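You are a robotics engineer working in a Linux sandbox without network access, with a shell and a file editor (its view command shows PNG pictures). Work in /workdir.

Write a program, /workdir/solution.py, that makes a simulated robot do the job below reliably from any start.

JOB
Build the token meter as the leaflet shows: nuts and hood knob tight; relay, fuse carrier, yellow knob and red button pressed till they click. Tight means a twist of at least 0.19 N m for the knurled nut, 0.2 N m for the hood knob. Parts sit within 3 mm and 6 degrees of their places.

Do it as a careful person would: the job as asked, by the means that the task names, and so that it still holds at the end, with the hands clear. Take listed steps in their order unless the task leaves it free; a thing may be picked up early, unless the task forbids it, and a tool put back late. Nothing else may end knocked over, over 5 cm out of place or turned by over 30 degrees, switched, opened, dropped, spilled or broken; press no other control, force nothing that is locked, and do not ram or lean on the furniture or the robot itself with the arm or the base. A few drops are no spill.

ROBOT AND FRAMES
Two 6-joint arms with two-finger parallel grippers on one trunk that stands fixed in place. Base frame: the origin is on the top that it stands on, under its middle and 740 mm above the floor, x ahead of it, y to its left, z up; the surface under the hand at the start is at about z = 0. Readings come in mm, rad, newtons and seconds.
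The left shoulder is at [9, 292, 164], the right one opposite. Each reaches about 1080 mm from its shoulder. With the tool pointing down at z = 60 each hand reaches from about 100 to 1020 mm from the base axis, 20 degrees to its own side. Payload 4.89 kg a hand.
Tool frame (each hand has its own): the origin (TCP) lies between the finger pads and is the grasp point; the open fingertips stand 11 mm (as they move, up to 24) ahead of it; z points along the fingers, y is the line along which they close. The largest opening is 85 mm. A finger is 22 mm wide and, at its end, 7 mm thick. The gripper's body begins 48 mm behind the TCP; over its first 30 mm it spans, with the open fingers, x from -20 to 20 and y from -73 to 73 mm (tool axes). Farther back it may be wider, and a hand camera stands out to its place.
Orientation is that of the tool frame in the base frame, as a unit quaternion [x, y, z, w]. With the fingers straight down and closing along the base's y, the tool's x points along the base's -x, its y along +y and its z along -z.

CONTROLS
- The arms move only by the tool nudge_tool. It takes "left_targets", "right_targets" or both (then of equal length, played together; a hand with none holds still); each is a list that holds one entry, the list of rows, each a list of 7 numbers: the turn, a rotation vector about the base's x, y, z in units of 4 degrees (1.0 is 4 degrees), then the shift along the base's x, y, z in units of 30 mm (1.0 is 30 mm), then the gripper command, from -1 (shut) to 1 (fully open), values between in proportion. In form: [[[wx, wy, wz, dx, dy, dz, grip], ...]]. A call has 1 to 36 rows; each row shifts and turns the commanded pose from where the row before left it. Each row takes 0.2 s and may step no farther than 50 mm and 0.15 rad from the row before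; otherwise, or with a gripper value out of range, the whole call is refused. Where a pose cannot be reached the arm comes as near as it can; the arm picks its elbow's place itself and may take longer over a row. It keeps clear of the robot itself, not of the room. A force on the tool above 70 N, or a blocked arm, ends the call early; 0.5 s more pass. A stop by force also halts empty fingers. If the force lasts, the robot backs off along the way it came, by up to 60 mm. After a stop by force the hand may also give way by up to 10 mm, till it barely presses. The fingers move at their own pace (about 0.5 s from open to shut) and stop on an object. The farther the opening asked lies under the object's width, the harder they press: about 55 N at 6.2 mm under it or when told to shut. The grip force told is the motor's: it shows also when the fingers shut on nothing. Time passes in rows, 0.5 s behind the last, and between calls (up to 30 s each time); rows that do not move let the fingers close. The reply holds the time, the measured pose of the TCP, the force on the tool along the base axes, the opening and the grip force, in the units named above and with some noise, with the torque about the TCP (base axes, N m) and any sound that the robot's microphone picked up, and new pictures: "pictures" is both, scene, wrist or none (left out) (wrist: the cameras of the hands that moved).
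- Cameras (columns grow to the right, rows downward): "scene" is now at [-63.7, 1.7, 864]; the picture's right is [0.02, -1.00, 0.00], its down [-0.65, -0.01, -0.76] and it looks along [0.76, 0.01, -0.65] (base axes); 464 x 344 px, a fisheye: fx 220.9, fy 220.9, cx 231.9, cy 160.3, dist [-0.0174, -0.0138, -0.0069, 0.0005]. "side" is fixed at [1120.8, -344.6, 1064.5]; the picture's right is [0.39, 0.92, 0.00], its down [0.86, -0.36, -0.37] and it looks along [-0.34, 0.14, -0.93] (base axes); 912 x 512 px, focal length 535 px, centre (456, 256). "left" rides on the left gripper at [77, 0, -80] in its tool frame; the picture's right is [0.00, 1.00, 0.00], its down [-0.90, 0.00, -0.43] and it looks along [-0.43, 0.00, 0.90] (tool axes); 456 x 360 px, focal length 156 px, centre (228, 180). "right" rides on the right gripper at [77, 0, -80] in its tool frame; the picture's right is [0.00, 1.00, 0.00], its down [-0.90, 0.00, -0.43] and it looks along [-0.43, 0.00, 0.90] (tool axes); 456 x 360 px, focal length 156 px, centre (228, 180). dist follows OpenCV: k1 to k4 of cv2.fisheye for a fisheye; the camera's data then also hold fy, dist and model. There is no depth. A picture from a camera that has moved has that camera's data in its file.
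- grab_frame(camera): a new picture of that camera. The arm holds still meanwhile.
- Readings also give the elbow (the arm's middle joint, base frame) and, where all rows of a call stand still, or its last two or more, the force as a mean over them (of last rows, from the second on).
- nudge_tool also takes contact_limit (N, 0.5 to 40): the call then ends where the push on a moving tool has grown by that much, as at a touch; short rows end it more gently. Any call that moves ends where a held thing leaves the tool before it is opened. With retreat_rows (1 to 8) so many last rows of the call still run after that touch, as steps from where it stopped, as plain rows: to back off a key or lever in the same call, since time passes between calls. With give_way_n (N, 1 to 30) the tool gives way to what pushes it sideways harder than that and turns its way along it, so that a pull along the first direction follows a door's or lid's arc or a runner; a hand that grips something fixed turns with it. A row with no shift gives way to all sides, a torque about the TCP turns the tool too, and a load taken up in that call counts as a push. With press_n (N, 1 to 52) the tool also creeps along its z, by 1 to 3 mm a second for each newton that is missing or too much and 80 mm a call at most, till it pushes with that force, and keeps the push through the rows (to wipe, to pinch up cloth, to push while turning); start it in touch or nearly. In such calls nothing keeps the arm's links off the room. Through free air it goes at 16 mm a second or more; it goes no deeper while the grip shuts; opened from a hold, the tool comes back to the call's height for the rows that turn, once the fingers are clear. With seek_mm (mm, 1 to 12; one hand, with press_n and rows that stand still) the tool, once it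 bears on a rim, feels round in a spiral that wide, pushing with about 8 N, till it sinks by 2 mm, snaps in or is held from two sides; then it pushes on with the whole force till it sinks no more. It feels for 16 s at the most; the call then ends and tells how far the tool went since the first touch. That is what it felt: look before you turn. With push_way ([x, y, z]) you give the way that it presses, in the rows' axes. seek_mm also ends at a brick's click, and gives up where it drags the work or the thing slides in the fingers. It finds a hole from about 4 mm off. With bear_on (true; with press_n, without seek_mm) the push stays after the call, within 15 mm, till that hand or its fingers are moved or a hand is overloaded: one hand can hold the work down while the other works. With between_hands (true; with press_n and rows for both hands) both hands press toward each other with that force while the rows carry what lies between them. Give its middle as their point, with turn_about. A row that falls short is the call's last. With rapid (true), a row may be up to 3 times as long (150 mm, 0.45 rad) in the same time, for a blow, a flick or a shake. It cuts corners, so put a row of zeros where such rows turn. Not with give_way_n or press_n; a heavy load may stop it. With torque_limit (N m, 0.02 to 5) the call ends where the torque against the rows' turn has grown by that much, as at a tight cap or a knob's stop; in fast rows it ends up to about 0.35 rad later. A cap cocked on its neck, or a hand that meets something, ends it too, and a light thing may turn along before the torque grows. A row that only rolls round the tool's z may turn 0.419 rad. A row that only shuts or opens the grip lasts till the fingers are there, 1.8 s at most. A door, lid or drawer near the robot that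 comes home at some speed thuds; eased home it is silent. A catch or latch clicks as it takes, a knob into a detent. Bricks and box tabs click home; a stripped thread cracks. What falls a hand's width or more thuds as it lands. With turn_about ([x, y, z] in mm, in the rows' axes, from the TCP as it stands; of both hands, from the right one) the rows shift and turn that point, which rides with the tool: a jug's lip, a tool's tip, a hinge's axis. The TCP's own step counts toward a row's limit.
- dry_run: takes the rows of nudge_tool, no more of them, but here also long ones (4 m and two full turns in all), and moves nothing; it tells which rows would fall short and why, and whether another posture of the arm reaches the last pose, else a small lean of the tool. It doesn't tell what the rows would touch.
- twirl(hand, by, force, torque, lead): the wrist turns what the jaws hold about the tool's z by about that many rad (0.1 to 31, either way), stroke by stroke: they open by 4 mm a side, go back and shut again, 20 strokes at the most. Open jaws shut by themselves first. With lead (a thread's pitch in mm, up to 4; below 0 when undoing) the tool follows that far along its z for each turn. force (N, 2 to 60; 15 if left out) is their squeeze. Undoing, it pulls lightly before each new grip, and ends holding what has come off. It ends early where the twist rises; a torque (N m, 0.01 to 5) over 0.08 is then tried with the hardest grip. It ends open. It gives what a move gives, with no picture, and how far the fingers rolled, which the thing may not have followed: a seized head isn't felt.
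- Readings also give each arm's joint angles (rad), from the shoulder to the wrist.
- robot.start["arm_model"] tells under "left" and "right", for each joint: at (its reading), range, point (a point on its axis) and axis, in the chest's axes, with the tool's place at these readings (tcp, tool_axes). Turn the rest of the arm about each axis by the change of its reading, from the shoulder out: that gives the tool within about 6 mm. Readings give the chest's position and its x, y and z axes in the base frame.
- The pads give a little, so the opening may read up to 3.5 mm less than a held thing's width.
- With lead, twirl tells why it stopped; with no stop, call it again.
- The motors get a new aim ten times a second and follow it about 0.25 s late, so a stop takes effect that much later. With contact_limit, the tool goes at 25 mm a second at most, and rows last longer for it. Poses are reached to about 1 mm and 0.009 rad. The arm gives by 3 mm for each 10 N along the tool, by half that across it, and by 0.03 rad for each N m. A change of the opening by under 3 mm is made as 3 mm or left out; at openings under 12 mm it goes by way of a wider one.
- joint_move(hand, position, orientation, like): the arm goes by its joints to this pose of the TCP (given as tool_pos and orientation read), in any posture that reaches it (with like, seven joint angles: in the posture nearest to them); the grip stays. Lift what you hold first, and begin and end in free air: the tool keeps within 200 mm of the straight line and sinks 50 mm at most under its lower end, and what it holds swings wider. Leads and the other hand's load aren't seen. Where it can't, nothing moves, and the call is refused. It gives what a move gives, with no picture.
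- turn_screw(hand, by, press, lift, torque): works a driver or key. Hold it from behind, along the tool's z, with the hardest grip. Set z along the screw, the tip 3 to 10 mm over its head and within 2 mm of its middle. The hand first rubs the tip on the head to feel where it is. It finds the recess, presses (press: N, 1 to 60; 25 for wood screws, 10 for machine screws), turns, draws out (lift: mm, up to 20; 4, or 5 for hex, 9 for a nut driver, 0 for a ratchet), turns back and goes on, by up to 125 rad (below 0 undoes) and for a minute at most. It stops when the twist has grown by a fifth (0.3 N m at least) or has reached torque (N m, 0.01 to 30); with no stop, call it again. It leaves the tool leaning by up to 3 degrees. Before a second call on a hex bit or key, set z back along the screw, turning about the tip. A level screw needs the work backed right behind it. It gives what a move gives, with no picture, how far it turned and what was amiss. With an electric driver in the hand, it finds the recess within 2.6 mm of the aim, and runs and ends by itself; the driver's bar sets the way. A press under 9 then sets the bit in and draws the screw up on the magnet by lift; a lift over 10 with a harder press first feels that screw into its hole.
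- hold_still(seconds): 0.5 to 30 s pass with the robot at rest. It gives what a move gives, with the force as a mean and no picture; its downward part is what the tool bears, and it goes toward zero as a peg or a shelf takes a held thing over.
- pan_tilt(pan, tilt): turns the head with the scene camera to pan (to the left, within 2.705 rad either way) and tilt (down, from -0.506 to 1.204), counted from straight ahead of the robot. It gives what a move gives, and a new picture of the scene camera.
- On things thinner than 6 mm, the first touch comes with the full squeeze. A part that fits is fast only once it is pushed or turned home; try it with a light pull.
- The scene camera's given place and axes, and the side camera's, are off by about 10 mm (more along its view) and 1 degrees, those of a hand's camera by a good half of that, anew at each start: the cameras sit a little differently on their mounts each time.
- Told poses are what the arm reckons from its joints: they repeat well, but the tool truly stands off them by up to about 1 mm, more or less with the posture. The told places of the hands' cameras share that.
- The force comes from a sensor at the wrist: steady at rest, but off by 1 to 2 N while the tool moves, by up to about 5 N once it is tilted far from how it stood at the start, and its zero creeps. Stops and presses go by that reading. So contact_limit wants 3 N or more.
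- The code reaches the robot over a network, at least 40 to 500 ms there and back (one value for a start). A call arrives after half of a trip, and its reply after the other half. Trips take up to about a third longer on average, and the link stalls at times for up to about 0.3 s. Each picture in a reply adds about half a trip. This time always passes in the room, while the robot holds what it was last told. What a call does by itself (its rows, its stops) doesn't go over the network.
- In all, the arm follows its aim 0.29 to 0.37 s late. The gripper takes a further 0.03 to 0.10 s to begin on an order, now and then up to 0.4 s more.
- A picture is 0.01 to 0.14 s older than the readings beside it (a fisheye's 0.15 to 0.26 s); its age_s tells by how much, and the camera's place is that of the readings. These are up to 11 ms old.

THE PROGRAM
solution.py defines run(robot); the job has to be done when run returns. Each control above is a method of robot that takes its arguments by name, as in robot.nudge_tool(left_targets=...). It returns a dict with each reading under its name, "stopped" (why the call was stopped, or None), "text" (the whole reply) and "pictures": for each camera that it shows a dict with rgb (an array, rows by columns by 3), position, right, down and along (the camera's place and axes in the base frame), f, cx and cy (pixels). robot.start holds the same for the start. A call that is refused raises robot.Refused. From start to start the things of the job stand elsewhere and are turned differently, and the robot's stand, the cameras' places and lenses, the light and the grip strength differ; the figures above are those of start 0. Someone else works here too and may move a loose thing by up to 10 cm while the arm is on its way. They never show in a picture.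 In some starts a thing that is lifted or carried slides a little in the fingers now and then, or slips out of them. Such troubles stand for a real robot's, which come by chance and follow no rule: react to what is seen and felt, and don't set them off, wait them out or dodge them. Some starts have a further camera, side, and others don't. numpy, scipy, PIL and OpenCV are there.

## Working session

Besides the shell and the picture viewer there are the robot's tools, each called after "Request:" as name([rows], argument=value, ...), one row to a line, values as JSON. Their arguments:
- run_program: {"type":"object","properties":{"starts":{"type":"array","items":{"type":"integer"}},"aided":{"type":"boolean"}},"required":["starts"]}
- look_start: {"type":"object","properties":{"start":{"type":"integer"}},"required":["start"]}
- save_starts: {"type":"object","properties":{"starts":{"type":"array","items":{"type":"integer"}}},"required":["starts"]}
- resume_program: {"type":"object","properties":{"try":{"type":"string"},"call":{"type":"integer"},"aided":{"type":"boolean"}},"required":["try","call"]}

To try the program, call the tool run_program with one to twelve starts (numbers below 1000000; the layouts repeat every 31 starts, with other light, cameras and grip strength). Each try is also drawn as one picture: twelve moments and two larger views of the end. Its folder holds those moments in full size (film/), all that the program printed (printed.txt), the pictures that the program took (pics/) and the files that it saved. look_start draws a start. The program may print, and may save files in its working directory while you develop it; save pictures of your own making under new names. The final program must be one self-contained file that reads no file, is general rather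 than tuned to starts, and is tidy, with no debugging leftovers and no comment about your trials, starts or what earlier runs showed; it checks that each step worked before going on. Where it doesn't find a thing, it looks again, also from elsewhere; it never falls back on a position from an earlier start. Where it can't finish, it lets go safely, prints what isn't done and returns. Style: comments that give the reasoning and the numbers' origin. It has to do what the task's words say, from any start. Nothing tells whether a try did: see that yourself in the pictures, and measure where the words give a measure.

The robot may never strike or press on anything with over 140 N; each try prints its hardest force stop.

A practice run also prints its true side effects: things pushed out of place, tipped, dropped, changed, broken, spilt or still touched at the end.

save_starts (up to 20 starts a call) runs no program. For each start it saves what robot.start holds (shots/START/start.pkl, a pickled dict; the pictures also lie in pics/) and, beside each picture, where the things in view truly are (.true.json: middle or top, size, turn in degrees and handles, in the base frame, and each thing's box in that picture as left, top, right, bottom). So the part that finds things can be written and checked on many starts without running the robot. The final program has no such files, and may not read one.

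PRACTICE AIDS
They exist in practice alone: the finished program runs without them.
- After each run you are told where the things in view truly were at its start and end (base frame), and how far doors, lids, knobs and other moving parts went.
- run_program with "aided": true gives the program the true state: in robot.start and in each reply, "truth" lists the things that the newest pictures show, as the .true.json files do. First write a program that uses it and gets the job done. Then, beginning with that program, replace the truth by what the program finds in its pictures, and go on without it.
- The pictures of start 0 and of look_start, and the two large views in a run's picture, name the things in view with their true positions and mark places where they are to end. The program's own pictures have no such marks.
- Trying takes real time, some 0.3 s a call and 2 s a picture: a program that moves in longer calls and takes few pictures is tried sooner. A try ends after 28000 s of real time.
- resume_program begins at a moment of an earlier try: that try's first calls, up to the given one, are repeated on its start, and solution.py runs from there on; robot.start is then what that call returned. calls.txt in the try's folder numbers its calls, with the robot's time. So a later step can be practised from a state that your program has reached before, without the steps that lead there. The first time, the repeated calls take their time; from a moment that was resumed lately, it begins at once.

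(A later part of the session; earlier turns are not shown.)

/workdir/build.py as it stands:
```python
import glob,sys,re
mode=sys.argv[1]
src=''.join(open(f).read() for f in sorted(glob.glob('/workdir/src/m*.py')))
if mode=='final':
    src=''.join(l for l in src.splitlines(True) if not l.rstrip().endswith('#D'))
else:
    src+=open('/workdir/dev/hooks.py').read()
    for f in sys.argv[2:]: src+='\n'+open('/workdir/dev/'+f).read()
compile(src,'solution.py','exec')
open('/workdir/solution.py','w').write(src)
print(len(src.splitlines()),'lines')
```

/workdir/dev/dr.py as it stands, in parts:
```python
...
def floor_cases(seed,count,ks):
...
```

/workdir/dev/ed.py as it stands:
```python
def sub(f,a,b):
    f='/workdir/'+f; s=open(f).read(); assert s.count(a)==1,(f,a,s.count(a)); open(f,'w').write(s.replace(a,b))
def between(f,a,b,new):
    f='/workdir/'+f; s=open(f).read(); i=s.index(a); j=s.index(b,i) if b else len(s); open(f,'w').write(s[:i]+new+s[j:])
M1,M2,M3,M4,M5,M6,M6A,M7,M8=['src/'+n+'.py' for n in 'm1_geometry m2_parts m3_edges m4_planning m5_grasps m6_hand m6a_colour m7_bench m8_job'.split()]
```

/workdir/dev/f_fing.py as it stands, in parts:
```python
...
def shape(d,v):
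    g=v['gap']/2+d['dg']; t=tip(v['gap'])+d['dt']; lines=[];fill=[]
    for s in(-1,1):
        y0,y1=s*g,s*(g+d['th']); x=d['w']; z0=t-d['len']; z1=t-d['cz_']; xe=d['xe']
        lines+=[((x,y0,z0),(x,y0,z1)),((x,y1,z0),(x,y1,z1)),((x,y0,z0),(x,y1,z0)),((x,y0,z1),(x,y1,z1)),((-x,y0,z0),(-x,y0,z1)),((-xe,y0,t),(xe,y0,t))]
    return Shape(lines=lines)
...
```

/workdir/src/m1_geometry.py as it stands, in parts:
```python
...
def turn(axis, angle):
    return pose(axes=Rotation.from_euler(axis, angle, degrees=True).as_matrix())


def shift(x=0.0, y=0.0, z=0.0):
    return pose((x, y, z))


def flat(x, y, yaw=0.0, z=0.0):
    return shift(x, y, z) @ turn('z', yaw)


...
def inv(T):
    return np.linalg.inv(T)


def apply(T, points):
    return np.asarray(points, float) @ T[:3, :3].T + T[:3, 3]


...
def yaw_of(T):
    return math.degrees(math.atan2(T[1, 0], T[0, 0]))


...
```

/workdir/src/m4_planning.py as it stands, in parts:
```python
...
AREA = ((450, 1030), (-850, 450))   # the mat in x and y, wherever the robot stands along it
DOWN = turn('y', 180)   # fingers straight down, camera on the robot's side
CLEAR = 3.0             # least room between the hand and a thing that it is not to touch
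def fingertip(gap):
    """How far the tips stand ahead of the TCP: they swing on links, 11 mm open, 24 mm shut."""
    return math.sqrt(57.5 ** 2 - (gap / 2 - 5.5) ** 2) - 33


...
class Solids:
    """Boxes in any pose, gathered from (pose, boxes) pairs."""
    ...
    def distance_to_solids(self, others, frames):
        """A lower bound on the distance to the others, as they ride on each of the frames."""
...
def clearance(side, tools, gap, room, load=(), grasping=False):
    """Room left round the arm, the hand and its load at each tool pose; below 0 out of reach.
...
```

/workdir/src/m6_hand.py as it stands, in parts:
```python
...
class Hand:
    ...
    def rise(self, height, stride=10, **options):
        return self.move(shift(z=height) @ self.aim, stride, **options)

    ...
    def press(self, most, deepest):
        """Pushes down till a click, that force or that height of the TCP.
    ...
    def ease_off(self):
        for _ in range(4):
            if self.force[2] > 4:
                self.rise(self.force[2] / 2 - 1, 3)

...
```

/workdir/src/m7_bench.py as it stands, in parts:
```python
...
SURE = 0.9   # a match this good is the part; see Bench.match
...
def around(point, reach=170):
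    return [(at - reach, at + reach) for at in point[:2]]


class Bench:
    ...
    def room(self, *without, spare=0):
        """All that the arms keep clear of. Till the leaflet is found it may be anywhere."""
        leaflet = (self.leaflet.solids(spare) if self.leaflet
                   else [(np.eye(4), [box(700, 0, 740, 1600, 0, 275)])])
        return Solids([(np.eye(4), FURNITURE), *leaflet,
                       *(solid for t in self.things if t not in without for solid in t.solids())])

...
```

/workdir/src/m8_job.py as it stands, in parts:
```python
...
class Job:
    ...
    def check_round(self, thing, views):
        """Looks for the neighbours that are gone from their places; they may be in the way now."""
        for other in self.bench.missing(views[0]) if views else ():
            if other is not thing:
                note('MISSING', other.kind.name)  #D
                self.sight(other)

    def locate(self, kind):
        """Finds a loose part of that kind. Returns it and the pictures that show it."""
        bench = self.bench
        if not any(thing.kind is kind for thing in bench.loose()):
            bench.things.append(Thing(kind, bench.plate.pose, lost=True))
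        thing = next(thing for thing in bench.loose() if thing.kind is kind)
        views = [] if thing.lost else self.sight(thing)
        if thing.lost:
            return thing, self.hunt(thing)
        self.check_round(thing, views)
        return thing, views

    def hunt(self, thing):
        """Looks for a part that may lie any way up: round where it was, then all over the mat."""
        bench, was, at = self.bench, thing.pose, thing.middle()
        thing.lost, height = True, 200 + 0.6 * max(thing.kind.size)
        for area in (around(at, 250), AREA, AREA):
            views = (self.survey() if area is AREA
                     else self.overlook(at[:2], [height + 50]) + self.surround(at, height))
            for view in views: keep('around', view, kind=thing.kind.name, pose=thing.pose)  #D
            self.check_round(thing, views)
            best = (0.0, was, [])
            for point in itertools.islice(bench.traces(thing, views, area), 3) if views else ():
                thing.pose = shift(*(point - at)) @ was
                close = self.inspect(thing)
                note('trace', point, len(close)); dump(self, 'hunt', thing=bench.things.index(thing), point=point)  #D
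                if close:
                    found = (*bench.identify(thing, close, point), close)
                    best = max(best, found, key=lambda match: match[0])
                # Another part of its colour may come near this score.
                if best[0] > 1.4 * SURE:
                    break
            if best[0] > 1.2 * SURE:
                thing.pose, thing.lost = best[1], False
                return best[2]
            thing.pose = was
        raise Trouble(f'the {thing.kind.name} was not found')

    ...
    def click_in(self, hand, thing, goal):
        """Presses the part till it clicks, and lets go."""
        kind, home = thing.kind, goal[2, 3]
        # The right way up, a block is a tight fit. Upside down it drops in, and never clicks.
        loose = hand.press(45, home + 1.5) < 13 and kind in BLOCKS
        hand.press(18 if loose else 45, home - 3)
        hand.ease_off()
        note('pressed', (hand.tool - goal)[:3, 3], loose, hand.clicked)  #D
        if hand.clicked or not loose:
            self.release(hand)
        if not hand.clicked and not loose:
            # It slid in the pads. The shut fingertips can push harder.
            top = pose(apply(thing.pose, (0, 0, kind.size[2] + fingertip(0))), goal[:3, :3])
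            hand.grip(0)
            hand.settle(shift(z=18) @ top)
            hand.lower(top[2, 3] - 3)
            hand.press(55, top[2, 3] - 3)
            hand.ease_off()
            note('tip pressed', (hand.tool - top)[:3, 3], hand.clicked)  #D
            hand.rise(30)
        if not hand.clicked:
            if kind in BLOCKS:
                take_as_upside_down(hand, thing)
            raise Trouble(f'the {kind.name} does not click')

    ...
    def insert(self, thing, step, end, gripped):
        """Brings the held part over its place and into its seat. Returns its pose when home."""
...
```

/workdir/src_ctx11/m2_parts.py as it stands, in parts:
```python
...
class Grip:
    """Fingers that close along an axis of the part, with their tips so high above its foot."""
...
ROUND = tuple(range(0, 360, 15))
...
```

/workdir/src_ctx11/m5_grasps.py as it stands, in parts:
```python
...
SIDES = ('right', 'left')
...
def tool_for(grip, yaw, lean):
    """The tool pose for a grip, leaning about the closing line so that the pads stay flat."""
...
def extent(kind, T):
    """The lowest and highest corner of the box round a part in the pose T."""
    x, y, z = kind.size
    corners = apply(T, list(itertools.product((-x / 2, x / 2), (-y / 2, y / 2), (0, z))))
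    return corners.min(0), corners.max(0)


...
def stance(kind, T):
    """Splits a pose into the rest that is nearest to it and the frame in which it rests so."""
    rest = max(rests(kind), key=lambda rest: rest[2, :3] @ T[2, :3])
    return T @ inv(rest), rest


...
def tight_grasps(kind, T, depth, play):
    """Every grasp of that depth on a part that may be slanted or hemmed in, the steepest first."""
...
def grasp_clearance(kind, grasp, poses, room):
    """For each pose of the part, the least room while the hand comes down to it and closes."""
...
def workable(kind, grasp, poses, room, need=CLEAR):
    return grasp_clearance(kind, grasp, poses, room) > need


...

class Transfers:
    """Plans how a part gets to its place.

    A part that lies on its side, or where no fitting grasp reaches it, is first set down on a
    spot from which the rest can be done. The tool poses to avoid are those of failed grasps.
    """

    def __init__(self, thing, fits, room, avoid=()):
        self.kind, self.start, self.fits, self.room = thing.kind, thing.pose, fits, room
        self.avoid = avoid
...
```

```bash
cd /workdir; cat src/m2_parts.py src/m7_bench.py
```

```text
# ---------------------------------------------------------------- the parts
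# The sizes are the parts' own; their holes, rims and seats are measured in pictures of them.

class Shape:
    """What a camera can see of a thing.

    boxes and upright rods (x, y, radius, z0, z1) are solids with sharp edges; fill are boxes that
    only hide; lines and level rings (x, y, radius, z) are further edges.
    """

    def __init__(self, boxes=(), rods=(), lines=(), rings=(), fill=()):
        self.boxes = np.array([*boxes, *fill], float).reshape(-1, 6)
        self.rods = np.array(rods, float).reshape(-1, 5)
        self.lines = np.array([*(line for b in boxes for line in box_lines(b)), *lines], float)
        self.rings = [*rings, *((x, y, r, z) for x, y, r, *ends in rods for z in ends)]

    def edges(self, eye, spacing):
        """Points along the edges as seen from eye, and the edges' directions there."""
        lines = list(self.lines)
        for x, y, r, *ends in self.rods:
            d = eye[:2] - (x, y)
            if np.hypot(*d) > 1.2 * r:
                for s in (-1, 1):
                    a = math.atan2(d[1], d[0]) + s * math.acos(r / np.hypot(*d))
                    lines.append(np.array([(x + r * math.cos(a), y + r * math.sin(a), z)
                                           for z in ends]))
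        points, tangents = [], []
        for a, b in lines:
            count = round(np.linalg.norm(b - a) / spacing)
            points.append(np.linspace(a, b, count + 2)[1:-1])
            tangents.append(np.tile(unit(b - a), (count, 1)))
        for x, y, r, z in self.rings:
            a = np.linspace(0, 2 * np.pi, max(8, round(2 * np.pi * r / spacing)), endpoint=False)
            points.append(np.c_[x + r * np.cos(a), y + r * np.sin(a), 0 * a + z])
            tangents.append(np.c_[-np.sin(a), np.cos(a), 0 * a])
        return np.vstack(points), np.vstack(tangents)

    def depths(self, eye, rays, grow=0.0):
        """After how many of its lengths each ray meets each solid, grown by that much."""
        rays = np.where(np.abs(rays) < 1e-9, 1e-9, rays)[:, None]
        a, b = (self.boxes[:, :3] - grow - eye) / rays, (self.boxes[:, 3:] + grow - eye) / rays
        centres = self.rods[:, :2] - eye[:2]
        level = (rays[..., :2] ** 2).sum(-1)
        middle = (rays[..., :2] * centres).sum(-1) / level
        miss = ((centres ** 2).sum(-1) - (self.rods[:, 2] + grow) ** 2) / level
        half = np.sqrt(np.maximum(middle ** 2 - miss, 0))
        c, d = ((self.rods[:, k] + s * grow - eye[2]) / rays[..., 2] for k, s in ((3, -1), (4, 1)))
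        enter = np.c_[np.minimum(a, b).max(-1), np.maximum(middle - half, np.minimum(c, d))]
        leave = np.c_[np.maximum(a, b).min(-1), np.minimum(middle + half, np.maximum(c, d))]
        return np.where(np.maximum(enter, 0) < leave, enter, np.inf)

    def hides(self, eye, points, grow=-0.15):
        """Whether the solids stand between the eye and each point."""
        return (self.depths(eye, points - eye, grow) < 1).any(-1)


@dataclasses.dataclass(frozen=True)
class Grip:
    """Fingers that close along an axis of the part, with their tips so high above its foot."""
    axis: str
    width: float
    tips: float
    x: float = 0.0
    y: float = 0.0


@dataclasses.dataclass(eq=False)
class Kind:
    """A kind of part. Its frame lies in the middle of its foot, as it stands in the meter."""
    name: str
    paints: tuple           # that of the shape's first solid, and that of the others
    size: tuple
    shape: Shape
    grips: tuple = ()       # the first one leaves room for the fingers inside the meter
    turns: tuple = (0, 180)  # yaws at which it is the same
    bulk: list = None       # boxes to keep clear of

    def __post_init__(self):
        self.bulk = self.bulk or [box(0, 0, *self.size[:2], 0, self.size[2])]

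    def coats(self):
        """Each paint with boxes round the solids that wear it."""
        rods = [box(x, y, 2 * r, 2 * r, *ends) for x, y, r, *ends in self.shape.rods]
        solids = [*self.shape.boxes, *rods]
        return zip(self.paints, (solids[:1], solids[1:]))


def block(name, paint, size, tips):
    """A plug-in block with a lead-in bevel round its foot."""
    x, y, z = size
    lines = loop(0, 0, x - 2.4, y - 2.4, 0)
    return Kind(name, (paint, paint), size, Shape([box(0, 0, x, y, 1.2, z)], lines=lines),
                (Grip('x', x, tips), Grip('y', y, tips)))


def cylinder(name, paint, width, tips=5):
    """A round part, 18 mm high."""
    return Kind(name, (paint, paint), (width, width, 18), Shape(rods=[(0, 0, width / 2, 0, 18)]),
                (Grip('y', width, tips),), ROUND)


ROUND = tuple(range(0, 360, 15))
STUDS = ((15, 30), (95, 46))
SHAFT, POST, ROD = (-88, 0), (-25, 0), (100, -3)
RIMS = ((-90, -42, 40.4, 34.4), (-45, -42, 24.2, 30.2), (-8, -42, 16.2, 28.2))
STANDOFFS = ((-104, 56), (-36, 56), (-104, 24), (-36, 24))
PEGS = [box(i * 115.3, j * 70.2, 5.6, 5.6, 8, 19.6) for i in (-1, 1) for j in (-1, 1)]

PLATE = Kind('back plate', ('grey', 'grey'), (248, 158, 8), Shape(
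    [box(0, 0, 248, 158, 0, 8), *PEGS],
    [(*at, 4.15, 8, 16) for at in STANDOFFS] + [(*at, 1.8, 16, 22.5) for at in STANDOFFS[:3]]
    + [(*at, 3, 8, 48) for at in STUDS]
    + [(*SHAFT, 6.6, 8, 16), (*SHAFT, 3, 16, 84), (*POST, 3.7, 8, 64), (*POST, 3, 64, 82),
       (*ROD, 6.2, 8, 14), (*ROD, 3, 14, 84)],
    [line for x, y, a, b in RIMS
     for line in box_lines(box(x, y, a, b, 8, 16)) + loop(x, y, a - 3, b - 3, 16)],
    fill=[wall for rim in RIMS for wall in walls(*rim, 1.5, 8, 16)]),
    turns=(0,),
    bulk=[box(0, 0, 248, 158, 0, 8), *PEGS, *(box(*rim, 0, 16) for rim in RIMS),
          *(box(*at, 8, 8, 0, 22) for at in STANDOFFS), *(box(*at, 8, 8, 0, 50) for at in STUDS),
          *(box(*at, 8, 8, 0, 86) for at in (SHAFT, POST, ROD))])

TRANSFORMER = Kind('transformer', ('black', 'yellow'), (36, 30, 32), Shape(
    [box(0, 0, 36, 30, 0, 26)], lines=loop(0, 0, 18, 29.5, 32),
    fill=[box(0, 0, 18, 29.5, 26, 31.5)]), (Grip('x', 36, 11), Grip('y', 30, 14)))
BOARD = Kind('timer board', ('green', 'black'), (80, 44, 26), Shape(
    [box(0, 0, 80, 44, 0, 2), box(0, 0, 41, 21, 2, 26), box(-31.3, 0, 9, 14, 2, 4)],
    [(31, -5, 2.5, 2, 11), (31, -13, 2.5, 2, 11)],
    rings=[(x + 70, y - 40, 2.8, 2) for x, y in STANDOFFS[:3]]),
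    (Grip('x', 42, 13), Grip('y', 21, 10)), (0,),
    [box(0, 0, 80, 44, 0, 3), box(0, 0, 42, 21, 0, 26), box(31, -9, 5, 13, 0, 11)])
RELAY = block('relay', 'blue', (20, 26, 32), 19)
FUSE = block('fuse carrier', 'red', (12, 24, 30), 16)
BLOCKS = (RELAY, FUSE)
TRACK = Kind('token track', ('white', 'white'), (100, 42, 24), Shape(
    [box(0, 0, 60, 42, 0, 12), box(-40, 0, 20, 42, 0, 24), box(40, 0, 20, 42, 0, 24)],
    [(-18, -12, 2, 12, 19), (4, -12, 2, 12, 19)],
    rings=[(-40, -8, 3.5, 24), (40, 8, 3.5, 24), (12, 9, 7.5, 12)]),
    (Grip('y', 42, 2), Grip('x', 20, 14, 40), Grip('x', 20, 14, -40)), (0,),
    [box(0, 0, 100, 42, 0, 12), box(-40, 0, 20, 42, 0, 24), box(40, 0, 20, 42, 0, 24),
     box(-18, -12, 4, 4, 12, 19), box(4, -12, 4, 4, 12, 19)])
MAGNET = cylinder('magnet', 'black', 14, 8.5)
RAIL = Kind('gauge rail', ('brass', 'brass'), (36, 12, 11), Shape(
    [box(0, 0, 36, 12, 0, 11)], rings=[(x, 0, 2.4, z) for x in (-11, 11) for z in (0, 11)]),
    (Grip('y', 12, 2), Grip('x', 36, 2)))
COVER = Kind('track cover', ('orange', 'veiled'), (100, 42, 18), Shape(
    [box(0, 0, 28, 12, 4, 18)], lines=loop(0, 0, 100, 42, 4),
    rings=[(-40, -8, 3.5, 4), (40, 8, 3.5, 4)]),
    (Grip('y', 12, 6), Grip('x', 28, 6)),
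    bulk=[box(0, 0, 100, 42, 0, 4), box(0, 0, 28, 12, 0, 18)])
NUT = Kind('knurled nut', ('black', 'brass'), (24.8, 24.8, 15), Shape(
    rods=[(0, 0, 3.4, -0.1, 15.1), (0, 0, 12.2, 6, 15), (0, 0, 7, 0, 6)]),
    (Grip('y', 24.8, 7),), ROUND, [box(0, 0, 24.8, 24.8, 6, 15), box(0, 0, 14, 14, 0, 6)])
CUP = Kind('cash cup', ('green', 'green'), (80, 44, 40), Shape(
    lines=box_lines(box(0, 0, 80, 44, 0, 40)) + loop(0, 0, 76, 40, 40),
    fill=[box(0, 0, 80, 44, 0, 2), *walls(0, 0, 80, 44, 2, 0, 40)]),
    (Grip('y', 44, 15), Grip('y', 44, 26), Grip('x', 80, 24)))
HOOD = Kind('hood', ('beige', 'grey'), (244, 154, 81), Shape(
    [box(0, 0, 244, 154, 0, 61), box(36, 0, 28, 54, 61, 81)],
    lines=loop(-70, 40, 50, 28, 61) + loop(36, 0, 4.8, 29.5, 81),
    rings=[(*at, 4.5, 61) for at in (SHAFT, POST, ROD)]),
    (Grip('x', 30, 63, 36),), (0,), [box(0, 0, 244, 154, 0, 61), box(36, 0, 30, 56, 0, 81)])
HOOD_KNOB = cylinder('hood knob', 'black', 26.6)
BUTTON = cylinder('red button', 'red', 18)
MINUTES_KNOB = cylinder('yellow knob', 'yellow', 24.4)
KNOBS = (HOOD_KNOB, BUTTON, MINUTES_KNOB)

# The leaflet is an A3 board that leans back by 30 degrees from the front edge of a flat foot.
LEAFLET_BOARD = shift(97, 0, 7) @ turn('y', -30)
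LEAFLET = Kind('leaflet', ('grey', 'grey'), (198, 420, 265), Shape(
    [box(0, 0, 198, 420, 0, 5)],
    lines=[apply(LEAFLET_BOARD @ turn('y', -90), side) for side in loop(148.5, 0, 297, 420, 0)],
    fill=[box(91 - 0.577 * z, 0, 12, 412, z - 16, z) for z in range(18, 265, 20)]),
    turns=(0,), bulk=[box(0, 0, 198, 420, 0, 6), box(-25, 0, 120, 256, 0, 90)])

# A charger with four tall handsets stands before the trunk. The boxes are 100 mm wider than it
# is, since the robot does not always stand at the same place along the table.
FURNITURE = [box(140, -15, 200, 360, 0, 125), box(192, -15, 40, 324, 0, 242),
             box(185, 42, 50, 210, 0, 292)]


@dataclasses.dataclass(eq=False)
class Thing:
    kind: Kind
    pose: np.ndarray
    fitted: bool = False
    lost: bool = False   # it may lie any way up, somewhere near that pose

    def solids(self, spare=0):
        board = [(shift(z=spare) @ self.pose @ LEAFLET_BOARD, [box(-1, 0, 6, 424, 0, 298)])]
        return [(self.pose, self.kind.bulk), *(board if self.kind is LEAFLET else [])]

    def middle(self):
        return apply(self.pose, (0, 0, self.kind.size[2] / 2))


@dataclasses.dataclass
class Step:
    """A part and its place in the frame of its base.

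    The part is clear of its seat when it is entry above that place. Lowered gently, it has found
    the seat if it comes nearer than engaged; on the seat's rim it stops at least 2 mm higher.
    """
    kind: Kind
    place: np.ndarray
    entry: float
    engaged: float = 2.5
    finish: str = 'set'
    base: Kind = PLATE


# The leaflet's order. The magnet goes before the rail, which would leave the fingers no room.
STEPS = [
    Step(TRANSFORMER, shift(-90, -42, 8), 8),
    Step(BOARD, shift(-70, 40, 16), 8),
    Step(RELAY, shift(-45, -42, 8), 9, 10.5, 'click'),
    Step(FUSE, shift(-8, -42, 8), 9, 10.5, 'click'),
    Step(TRACK, shift(55, 38, 8), 41),
    Step(MAGNET, shift(12, 9, 5), 7, base=TRACK),
    Step(RAIL, shift(-7, -12, 12), 8, base=TRACK),
    Step(COVER, shift(55, 38, 32), 17),
    Step(NUT, shift(*STUDS[0], 36), 12, 8, 'screw'),
    Step(NUT, shift(*STUDS[1], 36), 12, 8, 'screw'),
    Step(CUP, shift(62, -42, 8), 5, 2),
    Step(HOOD, shift(0, 0, 8), 20),
    Step(HOOD_KNOB, shift(*POST, 69), 13, 7.6, 'screw'),
    Step(BUTTON, shift(*ROD, 71), 13, 9.5, 'click'),
    Step(MINUTES_KNOB, shift(*SHAFT, 71), 13, 9.5, 'click'),
]


# ---------------------------------------------------------------- what stands where

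SURE = 0.9   # a match this good is the part; see Bench.match
# Yaws that the colours alone hardly tell apart; the edges do.
LIKE_TURNS = {**dict.fromkeys(BLOCKS, (0, 90)), COVER: (0, -12, 12, -24, 24),
              **dict.fromkeys((LEAFLET, PLATE, BOARD, TRACK, HOOD), (0, 180))}


def as_seen(view, step, T):
    """The pose that looks to the view as T would look to its camera moved by that step."""
    return view.camera @ inv(nudged(view.camera, step)) @ T


def calibrate_on_fingers(hand, views):
    """Finds how the camera sits on the hand from where it sees the pads."""
    def fit(mount, spread, reaches):
        hand.mount = mount
        step, share = align(lambda x: [(view, pad_edges(view.gap), as_seen(view, x, view.tool), ())
                                       for view in views], spread, reaches)
        return share, nudged(mount, step)

    starts = itertools.product(range(-12, 13, 4), range(-12, 13, 4), range(-18, 19, 9))
    rough = max((fit(shift(*start), (8, 8, 12, 0.1, 0.1, 0.1), (6, 4, 2)) for start in starts),
                key=lambda found: found[0])
    share, hand.mount = fit(rough[1], (8, 8, 12, 0.6, 0.6, 0.6), (2, 1.5, 1.5))
    note('mount', hand.side, six(hand.mount), share)  #D


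def around(point, reach=170):
    return [(at - reach, at + reach) for at in point[:2]]


class Bench:
    """The leaflet, the plate and the parts, as they were last seen."""

    def __init__(self):
        self.leaflet = self.plate = None
        self.things = []

    def fitted(self):
        return [thing for thing in self.things if thing.fitted]

    def loose(self):
        return [thing for thing in self.things if not thing.fitted]

    def base_of(self, step):
        return next(thing for thing in self.fitted() if thing.kind is step.base)

    def room(self, *without, spare=0):
        """All that the arms keep clear of. Till the leaflet is found it may be anywhere."""
        leaflet = (self.leaflet.solids(spare) if self.leaflet
                   else [(np.eye(4), [box(700, 0, 740, 1600, 0, 275)])])
        return Solids([(np.eye(4), FURNITURE), *leaflet,
                       *(solid for t in self.things if t not in without for solid in t.solids())])

    def screens(self, view, thing, T):
        """What may hide the thing, if it stood in the pose T."""
        near = [t for t in self.things if t is not thing
                and apart(t.pose, T)[0] < 60 + max(t.kind.size) + max(thing.kind.size)]
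        return [(view.tool, view.fingers), *((t.pose, t.kind.shape) for t in near)]

    def refine(self, thing, T, views, reaches):
        """Fits the thing's edges, starting from T. Returns its pose and the share of them found."""
        frame, rest = stance(thing.kind, T)
        if lies_flat(thing.kind, T):
            frame, spread = flat(*frame[:2, 3], yaw_of(frame)), (5, 5, 0.1, 0.01, 0.01, 5)
        else:
            spread = (5, 5, 4, 12, 12, 12)
        screens = [self.screens(view, thing, T) for view in views]
        step, share = align(lambda x: [(view, thing.kind.shape, nudged(frame, x) @ rest, hiding)
                                       for view, hiding in zip(views, screens)], spread, reaches)
        return nudged(frame, step) @ rest, share

    def search(self, thing, views):
        """A search by colour in which the other things cannot be taken for this one."""
        others = [t for t in self.things if t is not thing]
        backdrop = [t for t in others if thing.lost and t.kind is not thing.kind]
        blanked = [t for t in (*others, self.leaflet) if t and t not in backdrop]
        return Search(thing.kind, views, blanked, backdrop)

    def match(self, thing, T, search):
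        """How well colours and edges agree with a pose near T, and that pose.

        The contrast counts twice and the share of edges once. Shadows and other things seldom
        pass 0.8, while the part itself gives about 1.5.
        """
        # The colours place a large thing less exactly than a small one.
        wide = (20, 14, 9) if thing.kind is LEAFLET else ()
        T, share = self.refine(thing, T, search.views, (*wide, 5, 3, 2, 1.5))
        return 2 * search.contrast(T)[0] + share, T

    def find(self, thing, views, area, ways):
        """The best match in the area for a thing that rests in one of these ways."""
        search, found = self.search(thing, views), [(0.0, thing.pose)]
        for T in search.level_poses(area, ways):
            frame, rest = stance(thing.kind, T)
            for yaw in LIKE_TURNS.get(thing.kind, (0,)):
                found.append(self.match(thing, frame @ turn('z', yaw) @ rest, search))
        note('find', thing.kind.name, sorted(round(f[0], 2) for f in found)[::-1][:4], six(max(found, key=lambda match: match[0])[1]))  #D
        return max(found, key=lambda match: match[0])

    def take_stock(self, kinds, views):
        """Finds these parts anew, the large ones first. Returns the score of the worst match.

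        Parts of one colour pass for each other at a low score, so the good matches choose first.
        """
        self.things, worst = [], np.inf
        missing = sorted(kinds, key=lambda kind: -np.prod(kind.size))
        for enough in (1.4 * SURE, 0.7 * SURE):
            for kind in list(missing):
                thing = Thing(kind, np.eye(4))
                ways = [rests(kind)[k] for k in ((2, 0) if kind in BLOCKS else (0,))]
                score, thing.pose = self.find(thing, views, AREA, ways)
                if score > enough:
                    thing.lost, worst = score < SURE, min(worst, score)
                    self.things.append(thing)
                    missing.remove(kind)
        return 0.0 if missing else worst

    def recognise(self, thing, views):
        """Finds a loose part that stands as it did, where it was or nearby."""
        score, T = self.match(thing, thing.pose, self.search(thing, views))
        note('recognise', thing.kind.name, score, change(thing.pose, T))  #D
        # The hood's long edges still match well after a shift along them.
        if score < (2 if thing.kind is HOOD else 1.3) * SURE:
            other = self.find(thing, views, around(T[:3, 3]), [stance(thing.kind, T)[1]])
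            if other[0] > score + 0.2:
                score, T = other
        if score > SURE:
            thing.pose = T
        return score > SURE

    def traces(self, thing, views, area):
        """Points at which a lost part may be: on the mat or on other things, and likely nearby."""
        size, room, at = thing.kind.size, self.room(thing), thing.middle()

        def chance(points):
            support = np.minimum(room.distance_to_points(points), points[:, 2])
            away = np.linalg.norm((points - at)[:, :2], axis=1)
            return (support < min(size) + 6) / (1 + (away / 200) ** 2)

        return self.search(thing, views).leads(area, np.arange(4, 100, 8) + size[2] / 4, chance)

    def judge(self, thing, T, search):
        """Like match, but it tells one way up from another, whose outline may be much the same.

        Edges count against a pose if they cross what should be plain faces. So does reaching
        into the mat, while lying flat on it is a little likelier than any slant.
        """
        kind, views = thing.kind, search.views
        score, T = self.match(thing, self.refine(thing, T, views, (7, 5, 3))[0], search)
        stray, own = sum(view.stray_edges(kind.shape, T, self.screens(view, thing, T))
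                         for view in views)
        sunk = max(-1.5 - apply(T, kind.shape.edges(np.zeros(3), 2)[0])[:, 2].min(), 0)
        DETAIL.append((score - stray / (own + 20) - 0.05 * sunk + 0.04 * lies_flat(kind, T), T, score, stray / (own + 20), search.contrast(T)[0], sunk))  #D
        return score - stray / (own + 20) - 0.05 * sunk + 0.04 * lies_flat(kind, T), T

    def hole_shade(self, thing, T, views):
        """How much darker a knob's hole, or the inside of the cup, is than the face round it.

        A plain face stays under 0.25 and an opening passes 0.4, so an end that no view shows counts
        as 0.33.
        """
        circle, shades = np.array([turn('z', angle)[:3, 0] for angle in range(0, 360, 15)]), []
        rings = 1.8 * circle, 6.5 * circle
        if thing.kind is CUP:
            rim = np.array((39, 21, 0))
            T, rings = turned_over(CUP, T), (12 * circle, np.clip(50 * circle, -rim, rim))
        for view in views:
            facing = unit(apply(inv(T), view.camera[:3, 3]))[2] < -0.4
            if facing and view.shows(T[None, :3, 3], self.screens(view, thing, T)).all():
                middle, face = (sample(view.rgb, view.project(apply(T, ring))).mean(-1)
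                                for ring in rings)
                shades.append(1 - (np.quantile(middle, 0.25) + 10) / (np.median(face) + 10))
        note('hole', np.array(shades))  #D
        return np.mean(shades or 0.33)

    def identify(self, thing, views, point):
        """Finds from close views how a lost part lies round the point. Returns score and pose."""
        kind, search, starts = thing.kind, self.search(thing, views), []
        rough = sorted(search.free_poses(point), key=lambda match: -match[0])
        for T in [T for contrast, T in rough[:30] if contrast > rough[0][0] - 0.15]:
            frame, rest = stance(kind, unrolled(kind, T))
            starts.append(T)
            if frame[2, 3] < 7 and frame[2, 2] > 0.9:
                starts.append(flat(*apply(T, (0, 0, kind.size[2] / 2))[:2], yaw_of(frame)) @ rest)
        score, T = max((self.judge(thing, unrolled(kind, T), search) for T in starts),
                       key=lambda match: match[0])
        # Where the two ends look alike, the part is taken to point as it did.
        if kind in (*BLOCKS, MAGNET, RAIL) and T[:3, 2] @ thing.pose[:3, 2] < 0:
            T = turned_over(kind, T)
        if kind in (*KNOBS, CUP):
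            T = max(T, turned_over(kind, T), key=lambda end: self.hole_shade(thing, end, views))
        note('identify', kind.name, score, six(stance(kind, unrolled(kind, T))[0]), stance(kind, unrolled(kind, T))[1][2, :3])  #D
        return score, unrolled(kind, T)

    def missing(self, view):
        """The loose parts that are not where this view should show them."""
        for thing in self.loose():
            T, size = thing.pose, max(thing.kind.size)
            outline = apply(T, thing.kind.shape.edges(np.zeros(3), 5)[0])
            # A large part that was moved still covers some of its old place, so it must score more.
            if (not thing.lost and apart(view.camera, T)[0] < 350 + size
                    and view.shows(outline, self.screens(view, thing, T)).mean() > 0.5
                    and self.match(thing, T, self.search(thing, [view]))[0] < SURE + size / 600):
                yield thing

    def close_meter(self):
        """What is under the hood can be forgotten."""
        self.things = [t for t in self.things if t.kind in (PLATE, HOOD) or not t.fitted]

    def move_meter(self, motion):
        for thing in self.fitted():
            thing.pose = motion @ thing.pose

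    def measure_meter(self, views, reaches=(4, 2.5, 1.5, 1.5), camera=1e-3):
        """Fits the plate with all that is on it as one body. Returns whether it is there.

        The arm's reckoning is off by up to 1 mm, differently in each posture, so the meter is
        measured anew from where the hand is to work. With views from several sides the camera's
        place on the hand is corrected as well.
        """
        guides = [(view, t, self.screens(view, t, t.pose)) for view in views
                  for t in self.fitted() if t.kind in (PLATE, HOOD)]
        plate = self.plate.pose

        def motion(x):
            return plate @ flat(*x[6:9], x[9] - plate[2, 3]) @ inv(plate)

        x, share = align(lambda x: [(view, t.kind.shape, as_seen(view, x[:6], motion(x) @ t.pose),
                                     hiding) for view, t, hiding in guides],
                         np.r_[camera * np.array((2, 2, 2, 0.4, 0.4, 0.4)), 2, 2, 1, 0.15], reaches)
        note('meter', x if camera > 0.1 else x[6:], share)  #D
        if share > 0.38:
            self.move_meter(motion(x))
            views[0].hand.mount = nudged(views[0].hand.mount, x[:6])
        return share > 0.38

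    def measure_part(self, thing, view):
        """Fits one part of the meter by itself. Returns whether it is in its place."""
        T, screens = thing.pose, self.screens(view, thing, thing.pose)
        x, share = align(lambda x: [(view, thing.kind.shape, T @ flat(*x), screens)],
                         (2, 2, 2), (4, 3, 2, 1.5, 1.5))
        note('part', thing.kind.name, x, share)  #D
        there = share > 0.25 and math.hypot(*x[:2]) < 3.5
        if there:
            thing.pose = T @ flat(*x)
        return there

    def find_meter(self, views):
        """Searches for the meter round where it was, by its hood if that is on."""
        guide = [t for t in self.fitted() if t.kind in (PLATE, HOOD)][-1]
        everything, self.things = self.things, self.loose()
        height = guide.pose[2, 3]
        T = self.find(guide, views, around(guide.pose[:3, 3], 250), [shift(z=height)])[1]
        self.things, motion = everything, flat(*T[:2, 3], yaw_of(T), height) @ inv(guide.pose)
        self.move_meter(motion)
        if not self.measure_meter(views, (9, 6, 4, 3, 2, 1.5)):
            self.move_meter(inv(motion))
```

```bash
cd /workdir; cp -r src src_ctx12; cat > /tmp/e1.py <<'EOF'
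import sys; sys.path.insert(0,'/workdir/dev')
from ed import *
# 1 hunt
sub(M8,"""        for area in (around(at, 250), AREA, AREA):
""","""        best = (0.0, was, [])
        # A part in a shadow scores low. That will do once the rest of the mat shows no better.
        for area, enough in ((around(at, 250), 1.2), (AREA, 1.0), (AREA, 0.85)):
""")
sub(M8,"""            self.check_round(thing, views)
            best = (0.0, was, [])
""","""            self.check_round(thing, views)
""")
sub(M8,"if best[0] > 1.2 * SURE:","if best[0] > enough * SURE:")
# 2 click
sub(M8,"""        hand.press(18 if loose else 45, home - 3)
        hand.ease_off()
""","""        hand.press(18 if loose else 45, home - 3)
        # The click may come 2 mm short of home.
        if hand.clicked and hand.tool[2, 3] > home + 0.5 and hand.force[2] < 40:
            hand.rise(-3, 1)
        hand.ease_off()
""")
sub(M8,"hand.press(55, top[2, 3] - 3)","hand.press(50, top[2, 3] - 3)")
# 4 drag
sub(M5,'''class Transfers:
''','''def drags(thing, room):
    """Ways to slide a hemmed-in part to where a grasp has room, under the shut fingertips.

    Each is a side, the tool's pose on the part's top and the shift. The shortest come first.
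    """
    kind, T = thing.kind, thing.pose
    ways = np.array([[shift(*apply(turn('z', heading), (length, 0, 0)))
                      for heading in range(0, 360, 30)] for length in range(4, 84, 4)])
    # A little smaller than it is, since it may brush along its neighbours.
    body = Solids([(shift(z=1) @ T, kind.bulk + np.repeat((1.5, -1.5), 3))])
    passable = room.distance_to_solids(body, ways.reshape(-1, 4, 4)).reshape(ways.shape[:2]) > 0
    passable = np.logical_and.accumulate(passable)
    ends, roomy = ways[passable] @ T, np.zeros(passable.sum(), bool)
    for grasp in tight_grasps(kind, T, 9, 6)[:100] if len(ends) else ():
        roomy |= workable(kind, grasp, ends, room, 2 * CLEAR)
    top, middle = extent(kind, T)[1][2], thing.middle()
    tips = np.array([shift(*(middle + aside * (T[:3, :3] @ size))[:2]) @ tool_for(
        Grip('y', 0, top), yaw, lean) for lean in (0, -15, 15) for aside in (0, -0.25, 0.25)
        for size in np.diag(kind.size) for yaw in ROUND])
    for (count, heading), side in itertools.product(np.argwhere(passable)[roomy], SIDES):
        tools, way = tips, ways[:count + 1, heading]
        for T in (shift(), *way, *(shift(z=z) @ T for z in (20, 40) for T in (shift(), way[-1]))):
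            tools = tools[clearance(side, T @ tools, 0, room, (), True) > 1] if len(tools) else tools
        if len(tools):
            yield side, tools[0], way[-1]


class Transfers:
''')
EOF
python3 /tmp/e1.py; python3 build.py dev; cd dev; export OMP_NUM_THREADS=1 OPENBLAS_NUM_THREADS=1; sed -n 1,40p mv2.py; (timeout 560 python3 dr.py 1 30 6 > /tmp/dr6.txt 2>&1 &) ; timeout 560 python3 dr.py 1 23 5 > /tmp/dr5.txt 2>&1; cat /tmp/dr6.txt /tmp/dr5.txt
```

```text
2248 lines
# random moves by 'someone': how often has the planner no way?  mv2.py seed count
from lib import *
def world(s,k):
    things,plate,leaf=true_world(s); b=Bench(); b.leaflet=Thing(LEAFLET,leaf); b.plate=Thing(PLATE,plate,True); b.things=[b.plate,*things]
    for step in STEPS[:k]:
        th=next(t for t in b.loose() if t.kind is step.kind); th.pose=b.base_of(step).pose@step.place; th.fitted=True
        if step.kind is HOOD: b.close_meter()
    return b,next(t for t in b.loose() if t.kind is STEPS[k].kind)
def plan_all(b,th,step,n=4):
    place=b.base_of(step).pose@step.place
    fits=list(fitting_choices(step.kind,place,b.room(*b.things))); txt=''
    for k in range(n):
        t0=time.time()
        o=next((o for spare in (0,-5) for o in Transfers(th,fits,b.room(th,spare=spare)).options()),None)
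        if o is None: return txt+f' FAIL({time.time()-t0:.0f}s)'
        g,end,fin=o; tool=th.pose@g.tool
        txt+=f' {g.side[0]}{math.degrees(math.acos(min(1,-tool[2,2]))):.0f} w{g.width:.0f} p{g.play:.0f} ({time.time()-t0:.0f}s)'+('' if fin else f'>{end[0,3]:.0f},{end[1,3]:.0f},{end[2,2]:.0f}')
        th.pose=end
        if fin: return txt
    return txt+' LONG'
def cases(seed,count):
    rng=np.random.default_rng(seed); n=0
    while n<count:
        s,k=int(rng.integers(31)),int(rng.integers(15)); b,th=world(s,k); a=rng.uniform(0,2*np.pi); r=rng.uniform(60,100)
        T=shift(r*math.cos(a),r*math.sin(a))@shift(*th.pose[:3,3])@turn('z',rng.uniform(-30,30))@pose(axes=th.pose[:3,:3])
        if extent(th.kind,T)[1][0]>1050 or T[0,3]>1020 or b.room(th).distance_to_solids(Solids([(np.eye(4),th.kind.bulk)]),T[None])[0]<10: continue
        n+=1; th.pose=T; yield n,s,k,b,th
if __name__=='__main__':
    only=[int(a) for a in sys.argv[3:]]
    for n,s,k,b,th in cases(int(sys.argv[1]),int(sys.argv[2])):
        if only and n not in only: continue
        at=th.pose[:2,3].round(); print(n,s,th.kind.name,at,round(yaw_of(stance(th.kind,th.pose)[0])),plan_all(b,th,STEPS[k],1 if not only else 4),flush=True)
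1 14 gauge rail down [108. -53.]  ok p10 4s
2 7 gauge rail up [ 7. -6.]  ok p5 5s
3 1 gauge rail side [ 67. -41.]  ok p10 1s
4 11 gauge rail up [111. -52.]  ok p10 1s
5 10 gauge rail side [ 38. -33.]  ok p10 1s
6 27 gauge rail up [ 80. -66.]  ok p10 1s
7 14 gauge rail side [-24. -80.]  ok p10 1s
8 5 gauge rail side [  5. -45.]  ok p10 1s
9 2 gauge rail side [ 51. -60.]  ok p10 1s
10 23 gauge rail up [40. -7.]  ok p5 5s
11 13 gauge rail up [ 54. -20.]  ok p10 1s
12 26 gauge rail up [-101.   -2.]  NOGRASP NODRAG(4s) 13s
13 15 gauge rail up [114.  19.]  NOGRASP NODRAG(14s) 26s
14 18 gauge rail up [ 34. -18.]  ok p6 1s
1 14 magnet down [108. -53.]  ok p10 2s
2 7 magnet up [-18.  49.]  ok p6 2s
3 19 magnet side [ 78. -32.]  ok p10 1s
4 10 magnet up [ 60. -33.]  ok p10 1s
5 3 magnet side [-72.  71.]  NOGRASP drag[-28.   0.](3s) ok p10 4s
6 8 magnet up [100. -69.]  ok p6 1s
7 27 magnet side [ 65. -51.]  ok p10 1s
8 6 magnet up [ 81. -33.]  ok p10 1s
9 21 magnet down [73. 70.]  ok p5 7s
10 1 magnet side [ 84. -57.]  ok p10 1s
11 23 magnet up [ 46. -48.]  ok p10 1s
12 15 magnet up [-57. -12.]  NOGRASP NODRAG(3s) 13s
13 11 magnet up [-38.   7.]  NOGRASP NODRAG(1s) 12s
14 23 magnet side [ 63. -52.]  ok p6 1s
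15 3 magnet side [ 73. -15.]  NOGRASP NODRAG(5s) 6s
16 7 magnet up [46.  3.]  ok p6 3s
17 19 magnet up [106. -45.]  ok p10 1s
18 12 magnet up [113. -32.]  ok p10 0s
19 15 magnet up [-47.  75.]  ok p6 3s
20 7 magnet up [ 63. -71.]  ok p10 1s
21 11 magnet up [ 15. -17.]  ok p6 1s
22 17 magnet up [ 68. -37.]  ok p10 1s
23 8 magnet side [ 23. -78.]  ok p6 1s
```

```bash
cd /workdir/dev; export OMP_NUM_THREADS=1 OPENBLAS_NUM_THREADS=1; cat > dr2.py <<'EOF'
from dr import *
only=[int(a) for a in sys.argv[4:]]
for n,s,k,b,th in floor_cases(int(sys.argv[1]),int(sys.argv[2]),[int(sys.argv[3])]):
    if n not in only: continue
    kind,T=th.kind,th.pose; room=b.room(th); at=inv(b.plate.pose)@T
    ways = np.array([[shift(*apply(turn('z', heading), (length, 0, 0))) for heading in range(0, 360, 30)] for length in range(4, 84, 4)])
    body = Solids([(shift(z=1) @ T, kind.bulk + np.repeat((1.5, -1.5), 3))])
    passable = room.distance_to_solids(body, ways.reshape(-1, 4, 4)).reshape(ways.shape[:2]) > 0
    passable = np.logical_and.accumulate(passable)
    ends, roomy = ways[passable] @ T, np.zeros(passable.sum())-1
    gs=tight_grasps(kind, T, 9, 6)
    for grasp in gs[:100]: roomy=np.maximum(roomy,grasp_clearance(kind, grasp, ends, room))
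    R=np.zeros(passable.shape)-9; R[passable]=roomy
    top, middle = extent(kind, T)[1][2], th.middle()
    tips = np.array([shift(*(middle + aside * (T[:3, :3] @ size))[:2]) @ tool_for(Grip('y', 0, top), yaw, lean) for lean in (0, -15, 15) for aside in (0, -0.25, 0.25) for size in np.diag(kind.size) for yaw in ROUND])
    print(n,kind.name,at[:3,3].round(),round(yaw_of(stance(kind,at)[0])),'plate yaw',round(yaw_of(b.plate.pose)),len(gs),'passable',passable.sum(0)*4,'roomy',R.max(0).round(1),'tip',[clearance(sd,tips,0,room,(),True).max().round(1) for sd in SIDES])
EOF
python3 dr2.py 1 30 6 12 13; python3 dr2.py 1 23 5 12 13 15; cat /tmp/dr6.txt | tail -16
```

```text
12 gauge rail [-101.   -2.    8.] 77 plate yaw 90 504 passable [ 4  4  0  0  4  0  0  0  4 80 80  4] roomy [ 0.   0.  -9.  -9.   0.  -9.  -9.  -9.   0.  16.2 12.6  0. ] tip [np.float64(0.5), np.float64(-72.2)]
13 gauge rail [114.  19.   8.] -110 plate yaw 90 504 passable [ 0 80 80 80 68 80  8  4  0  0  4  0] roomy [-9.   7.7  9.3 29.  20.6  3.1  0.   0.  -9.  -9.   0.  -9. ] tip [np.float64(0.1), np.float64(0.1)]
12 magnet [-57. -12.   8.] 38 plate yaw 90 672 passable [ 8  8 12 80 20 24 20 24 20 80 12 12] roomy [0.  0.  0.  6.9 1.6 1.6 2.3 1.6 0.7 9.6 0.  0. ] tip [np.float64(6.3), np.float64(-0.5)]
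13 magnet [-38.   7.   8.] 71 plate yaw 90 672 passable [24  4  0  4  4  4  4  4  8 36 48 28] roomy [ 1.2  0.  -9.   0.   0.   0.   0.   0.   0.   0.   1.9  0.8] tip [np.float64(0.6), np.float64(-0.2)]
15 magnet [ 73. -15.  15.] -9 plate yaw 90 56 passable [80 48 80 80  8  8 24 28 52 80 80 80] roomy [ 4.1  2.   8.5 23.6  0.   0.   0.   1.7  2.   2.   2.   2. ] tip [np.float64(7.0), np.float64(0.0)]
6 27 gauge rail up [ 80. -66.]  ok p10 1s
7 14 gauge rail side [-24. -80.]  ok p10 1s
8 5 gauge rail side [  5. -45.]  ok p10 1s
9 2 gauge rail side [ 51. -60.]  ok p10 1s
10 23 gauge rail up [40. -7.]  ok p5 5s
11 13 gauge rail up [ 54. -20.]  ok p10 1s
12 26 gauge rail up [-101.   -2.]  NOGRASP NODRAG(4s) 13s
13 15 gauge rail up [114.  19.]  NOGRASP NODRAG(14s) 26s
14 18 gauge rail up [ 34. -18.]  ok p6 1s
15 22 gauge rail down [-116.   -1.]  ok p10 1s
16 24 gauge rail up [60. -9.]  ok p10 1s
17 14 gauge rail up [ 31. -21.]  ok p10 1s
18 12 gauge rail up [-13. -19.]  NOGRASP NODRAG(1s) 12s
19 24 gauge rail side [ 23. -26.]  ok p10 1s
20 24 gauge rail down [108. -52.]  ok p6 2s
21 4 gauge rail side [ 49. -38.]  ok p10 1s
```

```bash
cd /workdir; pkill -f dr.py; cat > /tmp/e2.py <<'EOF'
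import sys; sys.path.insert(0,'/workdir/dev')
from ed import *
between(M5,'def drags(thing, room):','class Transfers:','''def open_slides(kind, T, room):
    """Straight ways over which a part can slide to where a grasp has room, the shortest first."""
    ways = np.array([[shift(*apply(turn('z', heading), (length, 0, 0)))
                      for heading in range(0, 360, 30)] for length in range(4, 84, 4)])
    # A little smaller than it is, since it may brush along its neighbours.
    body = Solids([(shift(z=1) @ T, kind.bulk + np.repeat((1.5, -1.5), 3))])
    passable = np.logical_and.accumulate([room.distance_to_solids(body, way) > 0 for way in ways])
    roomy = np.zeros(passable.sum(), bool)
    for grasp in tight_grasps(kind, T, 9, 6)[:100] if len(roomy) else ():
        roomy |= workable(kind, grasp, ways[passable] @ T, room)
    return [ways[:count + 1, heading] for count, heading in np.argwhere(passable)[roomy]]


def drags(thing, room):
    """Ways to slide a hemmed-in part with the shut fingertips: side, tool pose and shift."""
    kind, T = thing.kind, thing.pose
    offsets = [aside * axis for aside in (0, -0.25, 0.25) for axis in T[:3, :3].T * kind.size]
    points = np.unique([(thing.middle() + offset)[:2].round() for offset in offsets], axis=0)
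    # The edge of the tips, 7.5 mm off the tool's axis, bears on the part's top.
    tips = np.array([flat(*point, heading, extent(kind, T)[1][2]) @ turn('y', lean)
                     @ flat(-7.5, 0, roll, fingertip(0)) @ DOWN for lean in (0, 15, 30)
                     for point in points for heading in ROUND for roll in (0, 90, 180, 270)])

    def with_room(side, tools, motions):
        for motion in motions:
            if len(tools):
                tools = tools[clearance(side, motion @ tools, 0, room, (), True) > 1]
        return tools

    rises = np.array([shift(z=z) for z in (0, 20, 40)])
    starts = {side: with_room(side, tips, rises) for side in SIDES}
    for way, side in itertools.product(open_slides(kind, T, room), SIDES):
        for tool in with_room(side, starts[side], [*way, *rises @ way[-1]]):
            yield side, tool, way[-1]


''')
EOF
python3 /tmp/e2.py; python3 build.py dev; cd dev; export OMP_NUM_THREADS=1 OPENBLAS_NUM_THREADS=1; (timeout 560 python3 dr.py 1 30 6 > /tmp/dr6.txt 2>&1 &) ; timeout 560 python3 dr.py 1 50 5 > /tmp/dr5.txt 2>&1; grep NOGR /tmp/dr6.txt /tmp/dr5.txt; wc -l /tmp/dr?.txt; tail -3 /tmp/dr6.txt
```

```text
2257 lines
/tmp/dr6.txt:12 26 gauge rail up [-101.   -2.]  NOGRASP drag[ -0. -36.](2s) ok p10 11s
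/tmp/dr6.txt:13 15 gauge rail up [114.  19.]  NOGRASP drag[ 0. 24.](5s) ok p10 16s
/tmp/dr6.txt:18 12 gauge rail up [-13. -19.]  NOGRASP NODRAG(2s) 12s
/tmp/dr5.txt:5 3 magnet side [-72.  71.]  NOGRASP drag[-20.   0.](4s) ok p10 5s
/tmp/dr5.txt:12 15 magnet up [-57. -12.]  NOGRASP NODRAG(3s) 13s
/tmp/dr5.txt:13 11 magnet up [-38.   7.]  NOGRASP NODRAG(1s) 11s
/tmp/dr5.txt:15 3 magnet side [ 73. -15.]  NOGRASP drag[ 0. 52.](2s) ok p10 4s
/tmp/dr5.txt:25 25 magnet up [-74.   6.]  NOGRASP NODRAG(1s) 10s
/tmp/dr5.txt:28 23 magnet up [-19. -63.]  NOGRASP drag[8. 0.](4s) ok p6 14s
/tmp/dr5.txt:35 10 magnet side [7. 2.]  NOGRASP NODRAG(1s) 2s
/tmp/dr5.txt:38 28 magnet up [-73.  -3.]  NOGRASP NODRAG(1s) 11s
/tmp/dr5.txt:45 13 magnet up [-57. -16.]  NOGRASP NODRAG(2s) 12s
/tmp/dr5.txt:46 15 magnet side [-45. -13.]  NOGRASP NODRAG(1s) 2s
  50 /tmp/dr5.txt
  30 /tmp/dr6.txt
  80 total
28 28 gauge rail up [14. -0.]  ok p5 5s
29 17 gauge rail up [-119.  -20.]  ok p10 1s
30 2 gauge rail up [ 30. -45.]  ok p6 1s
```

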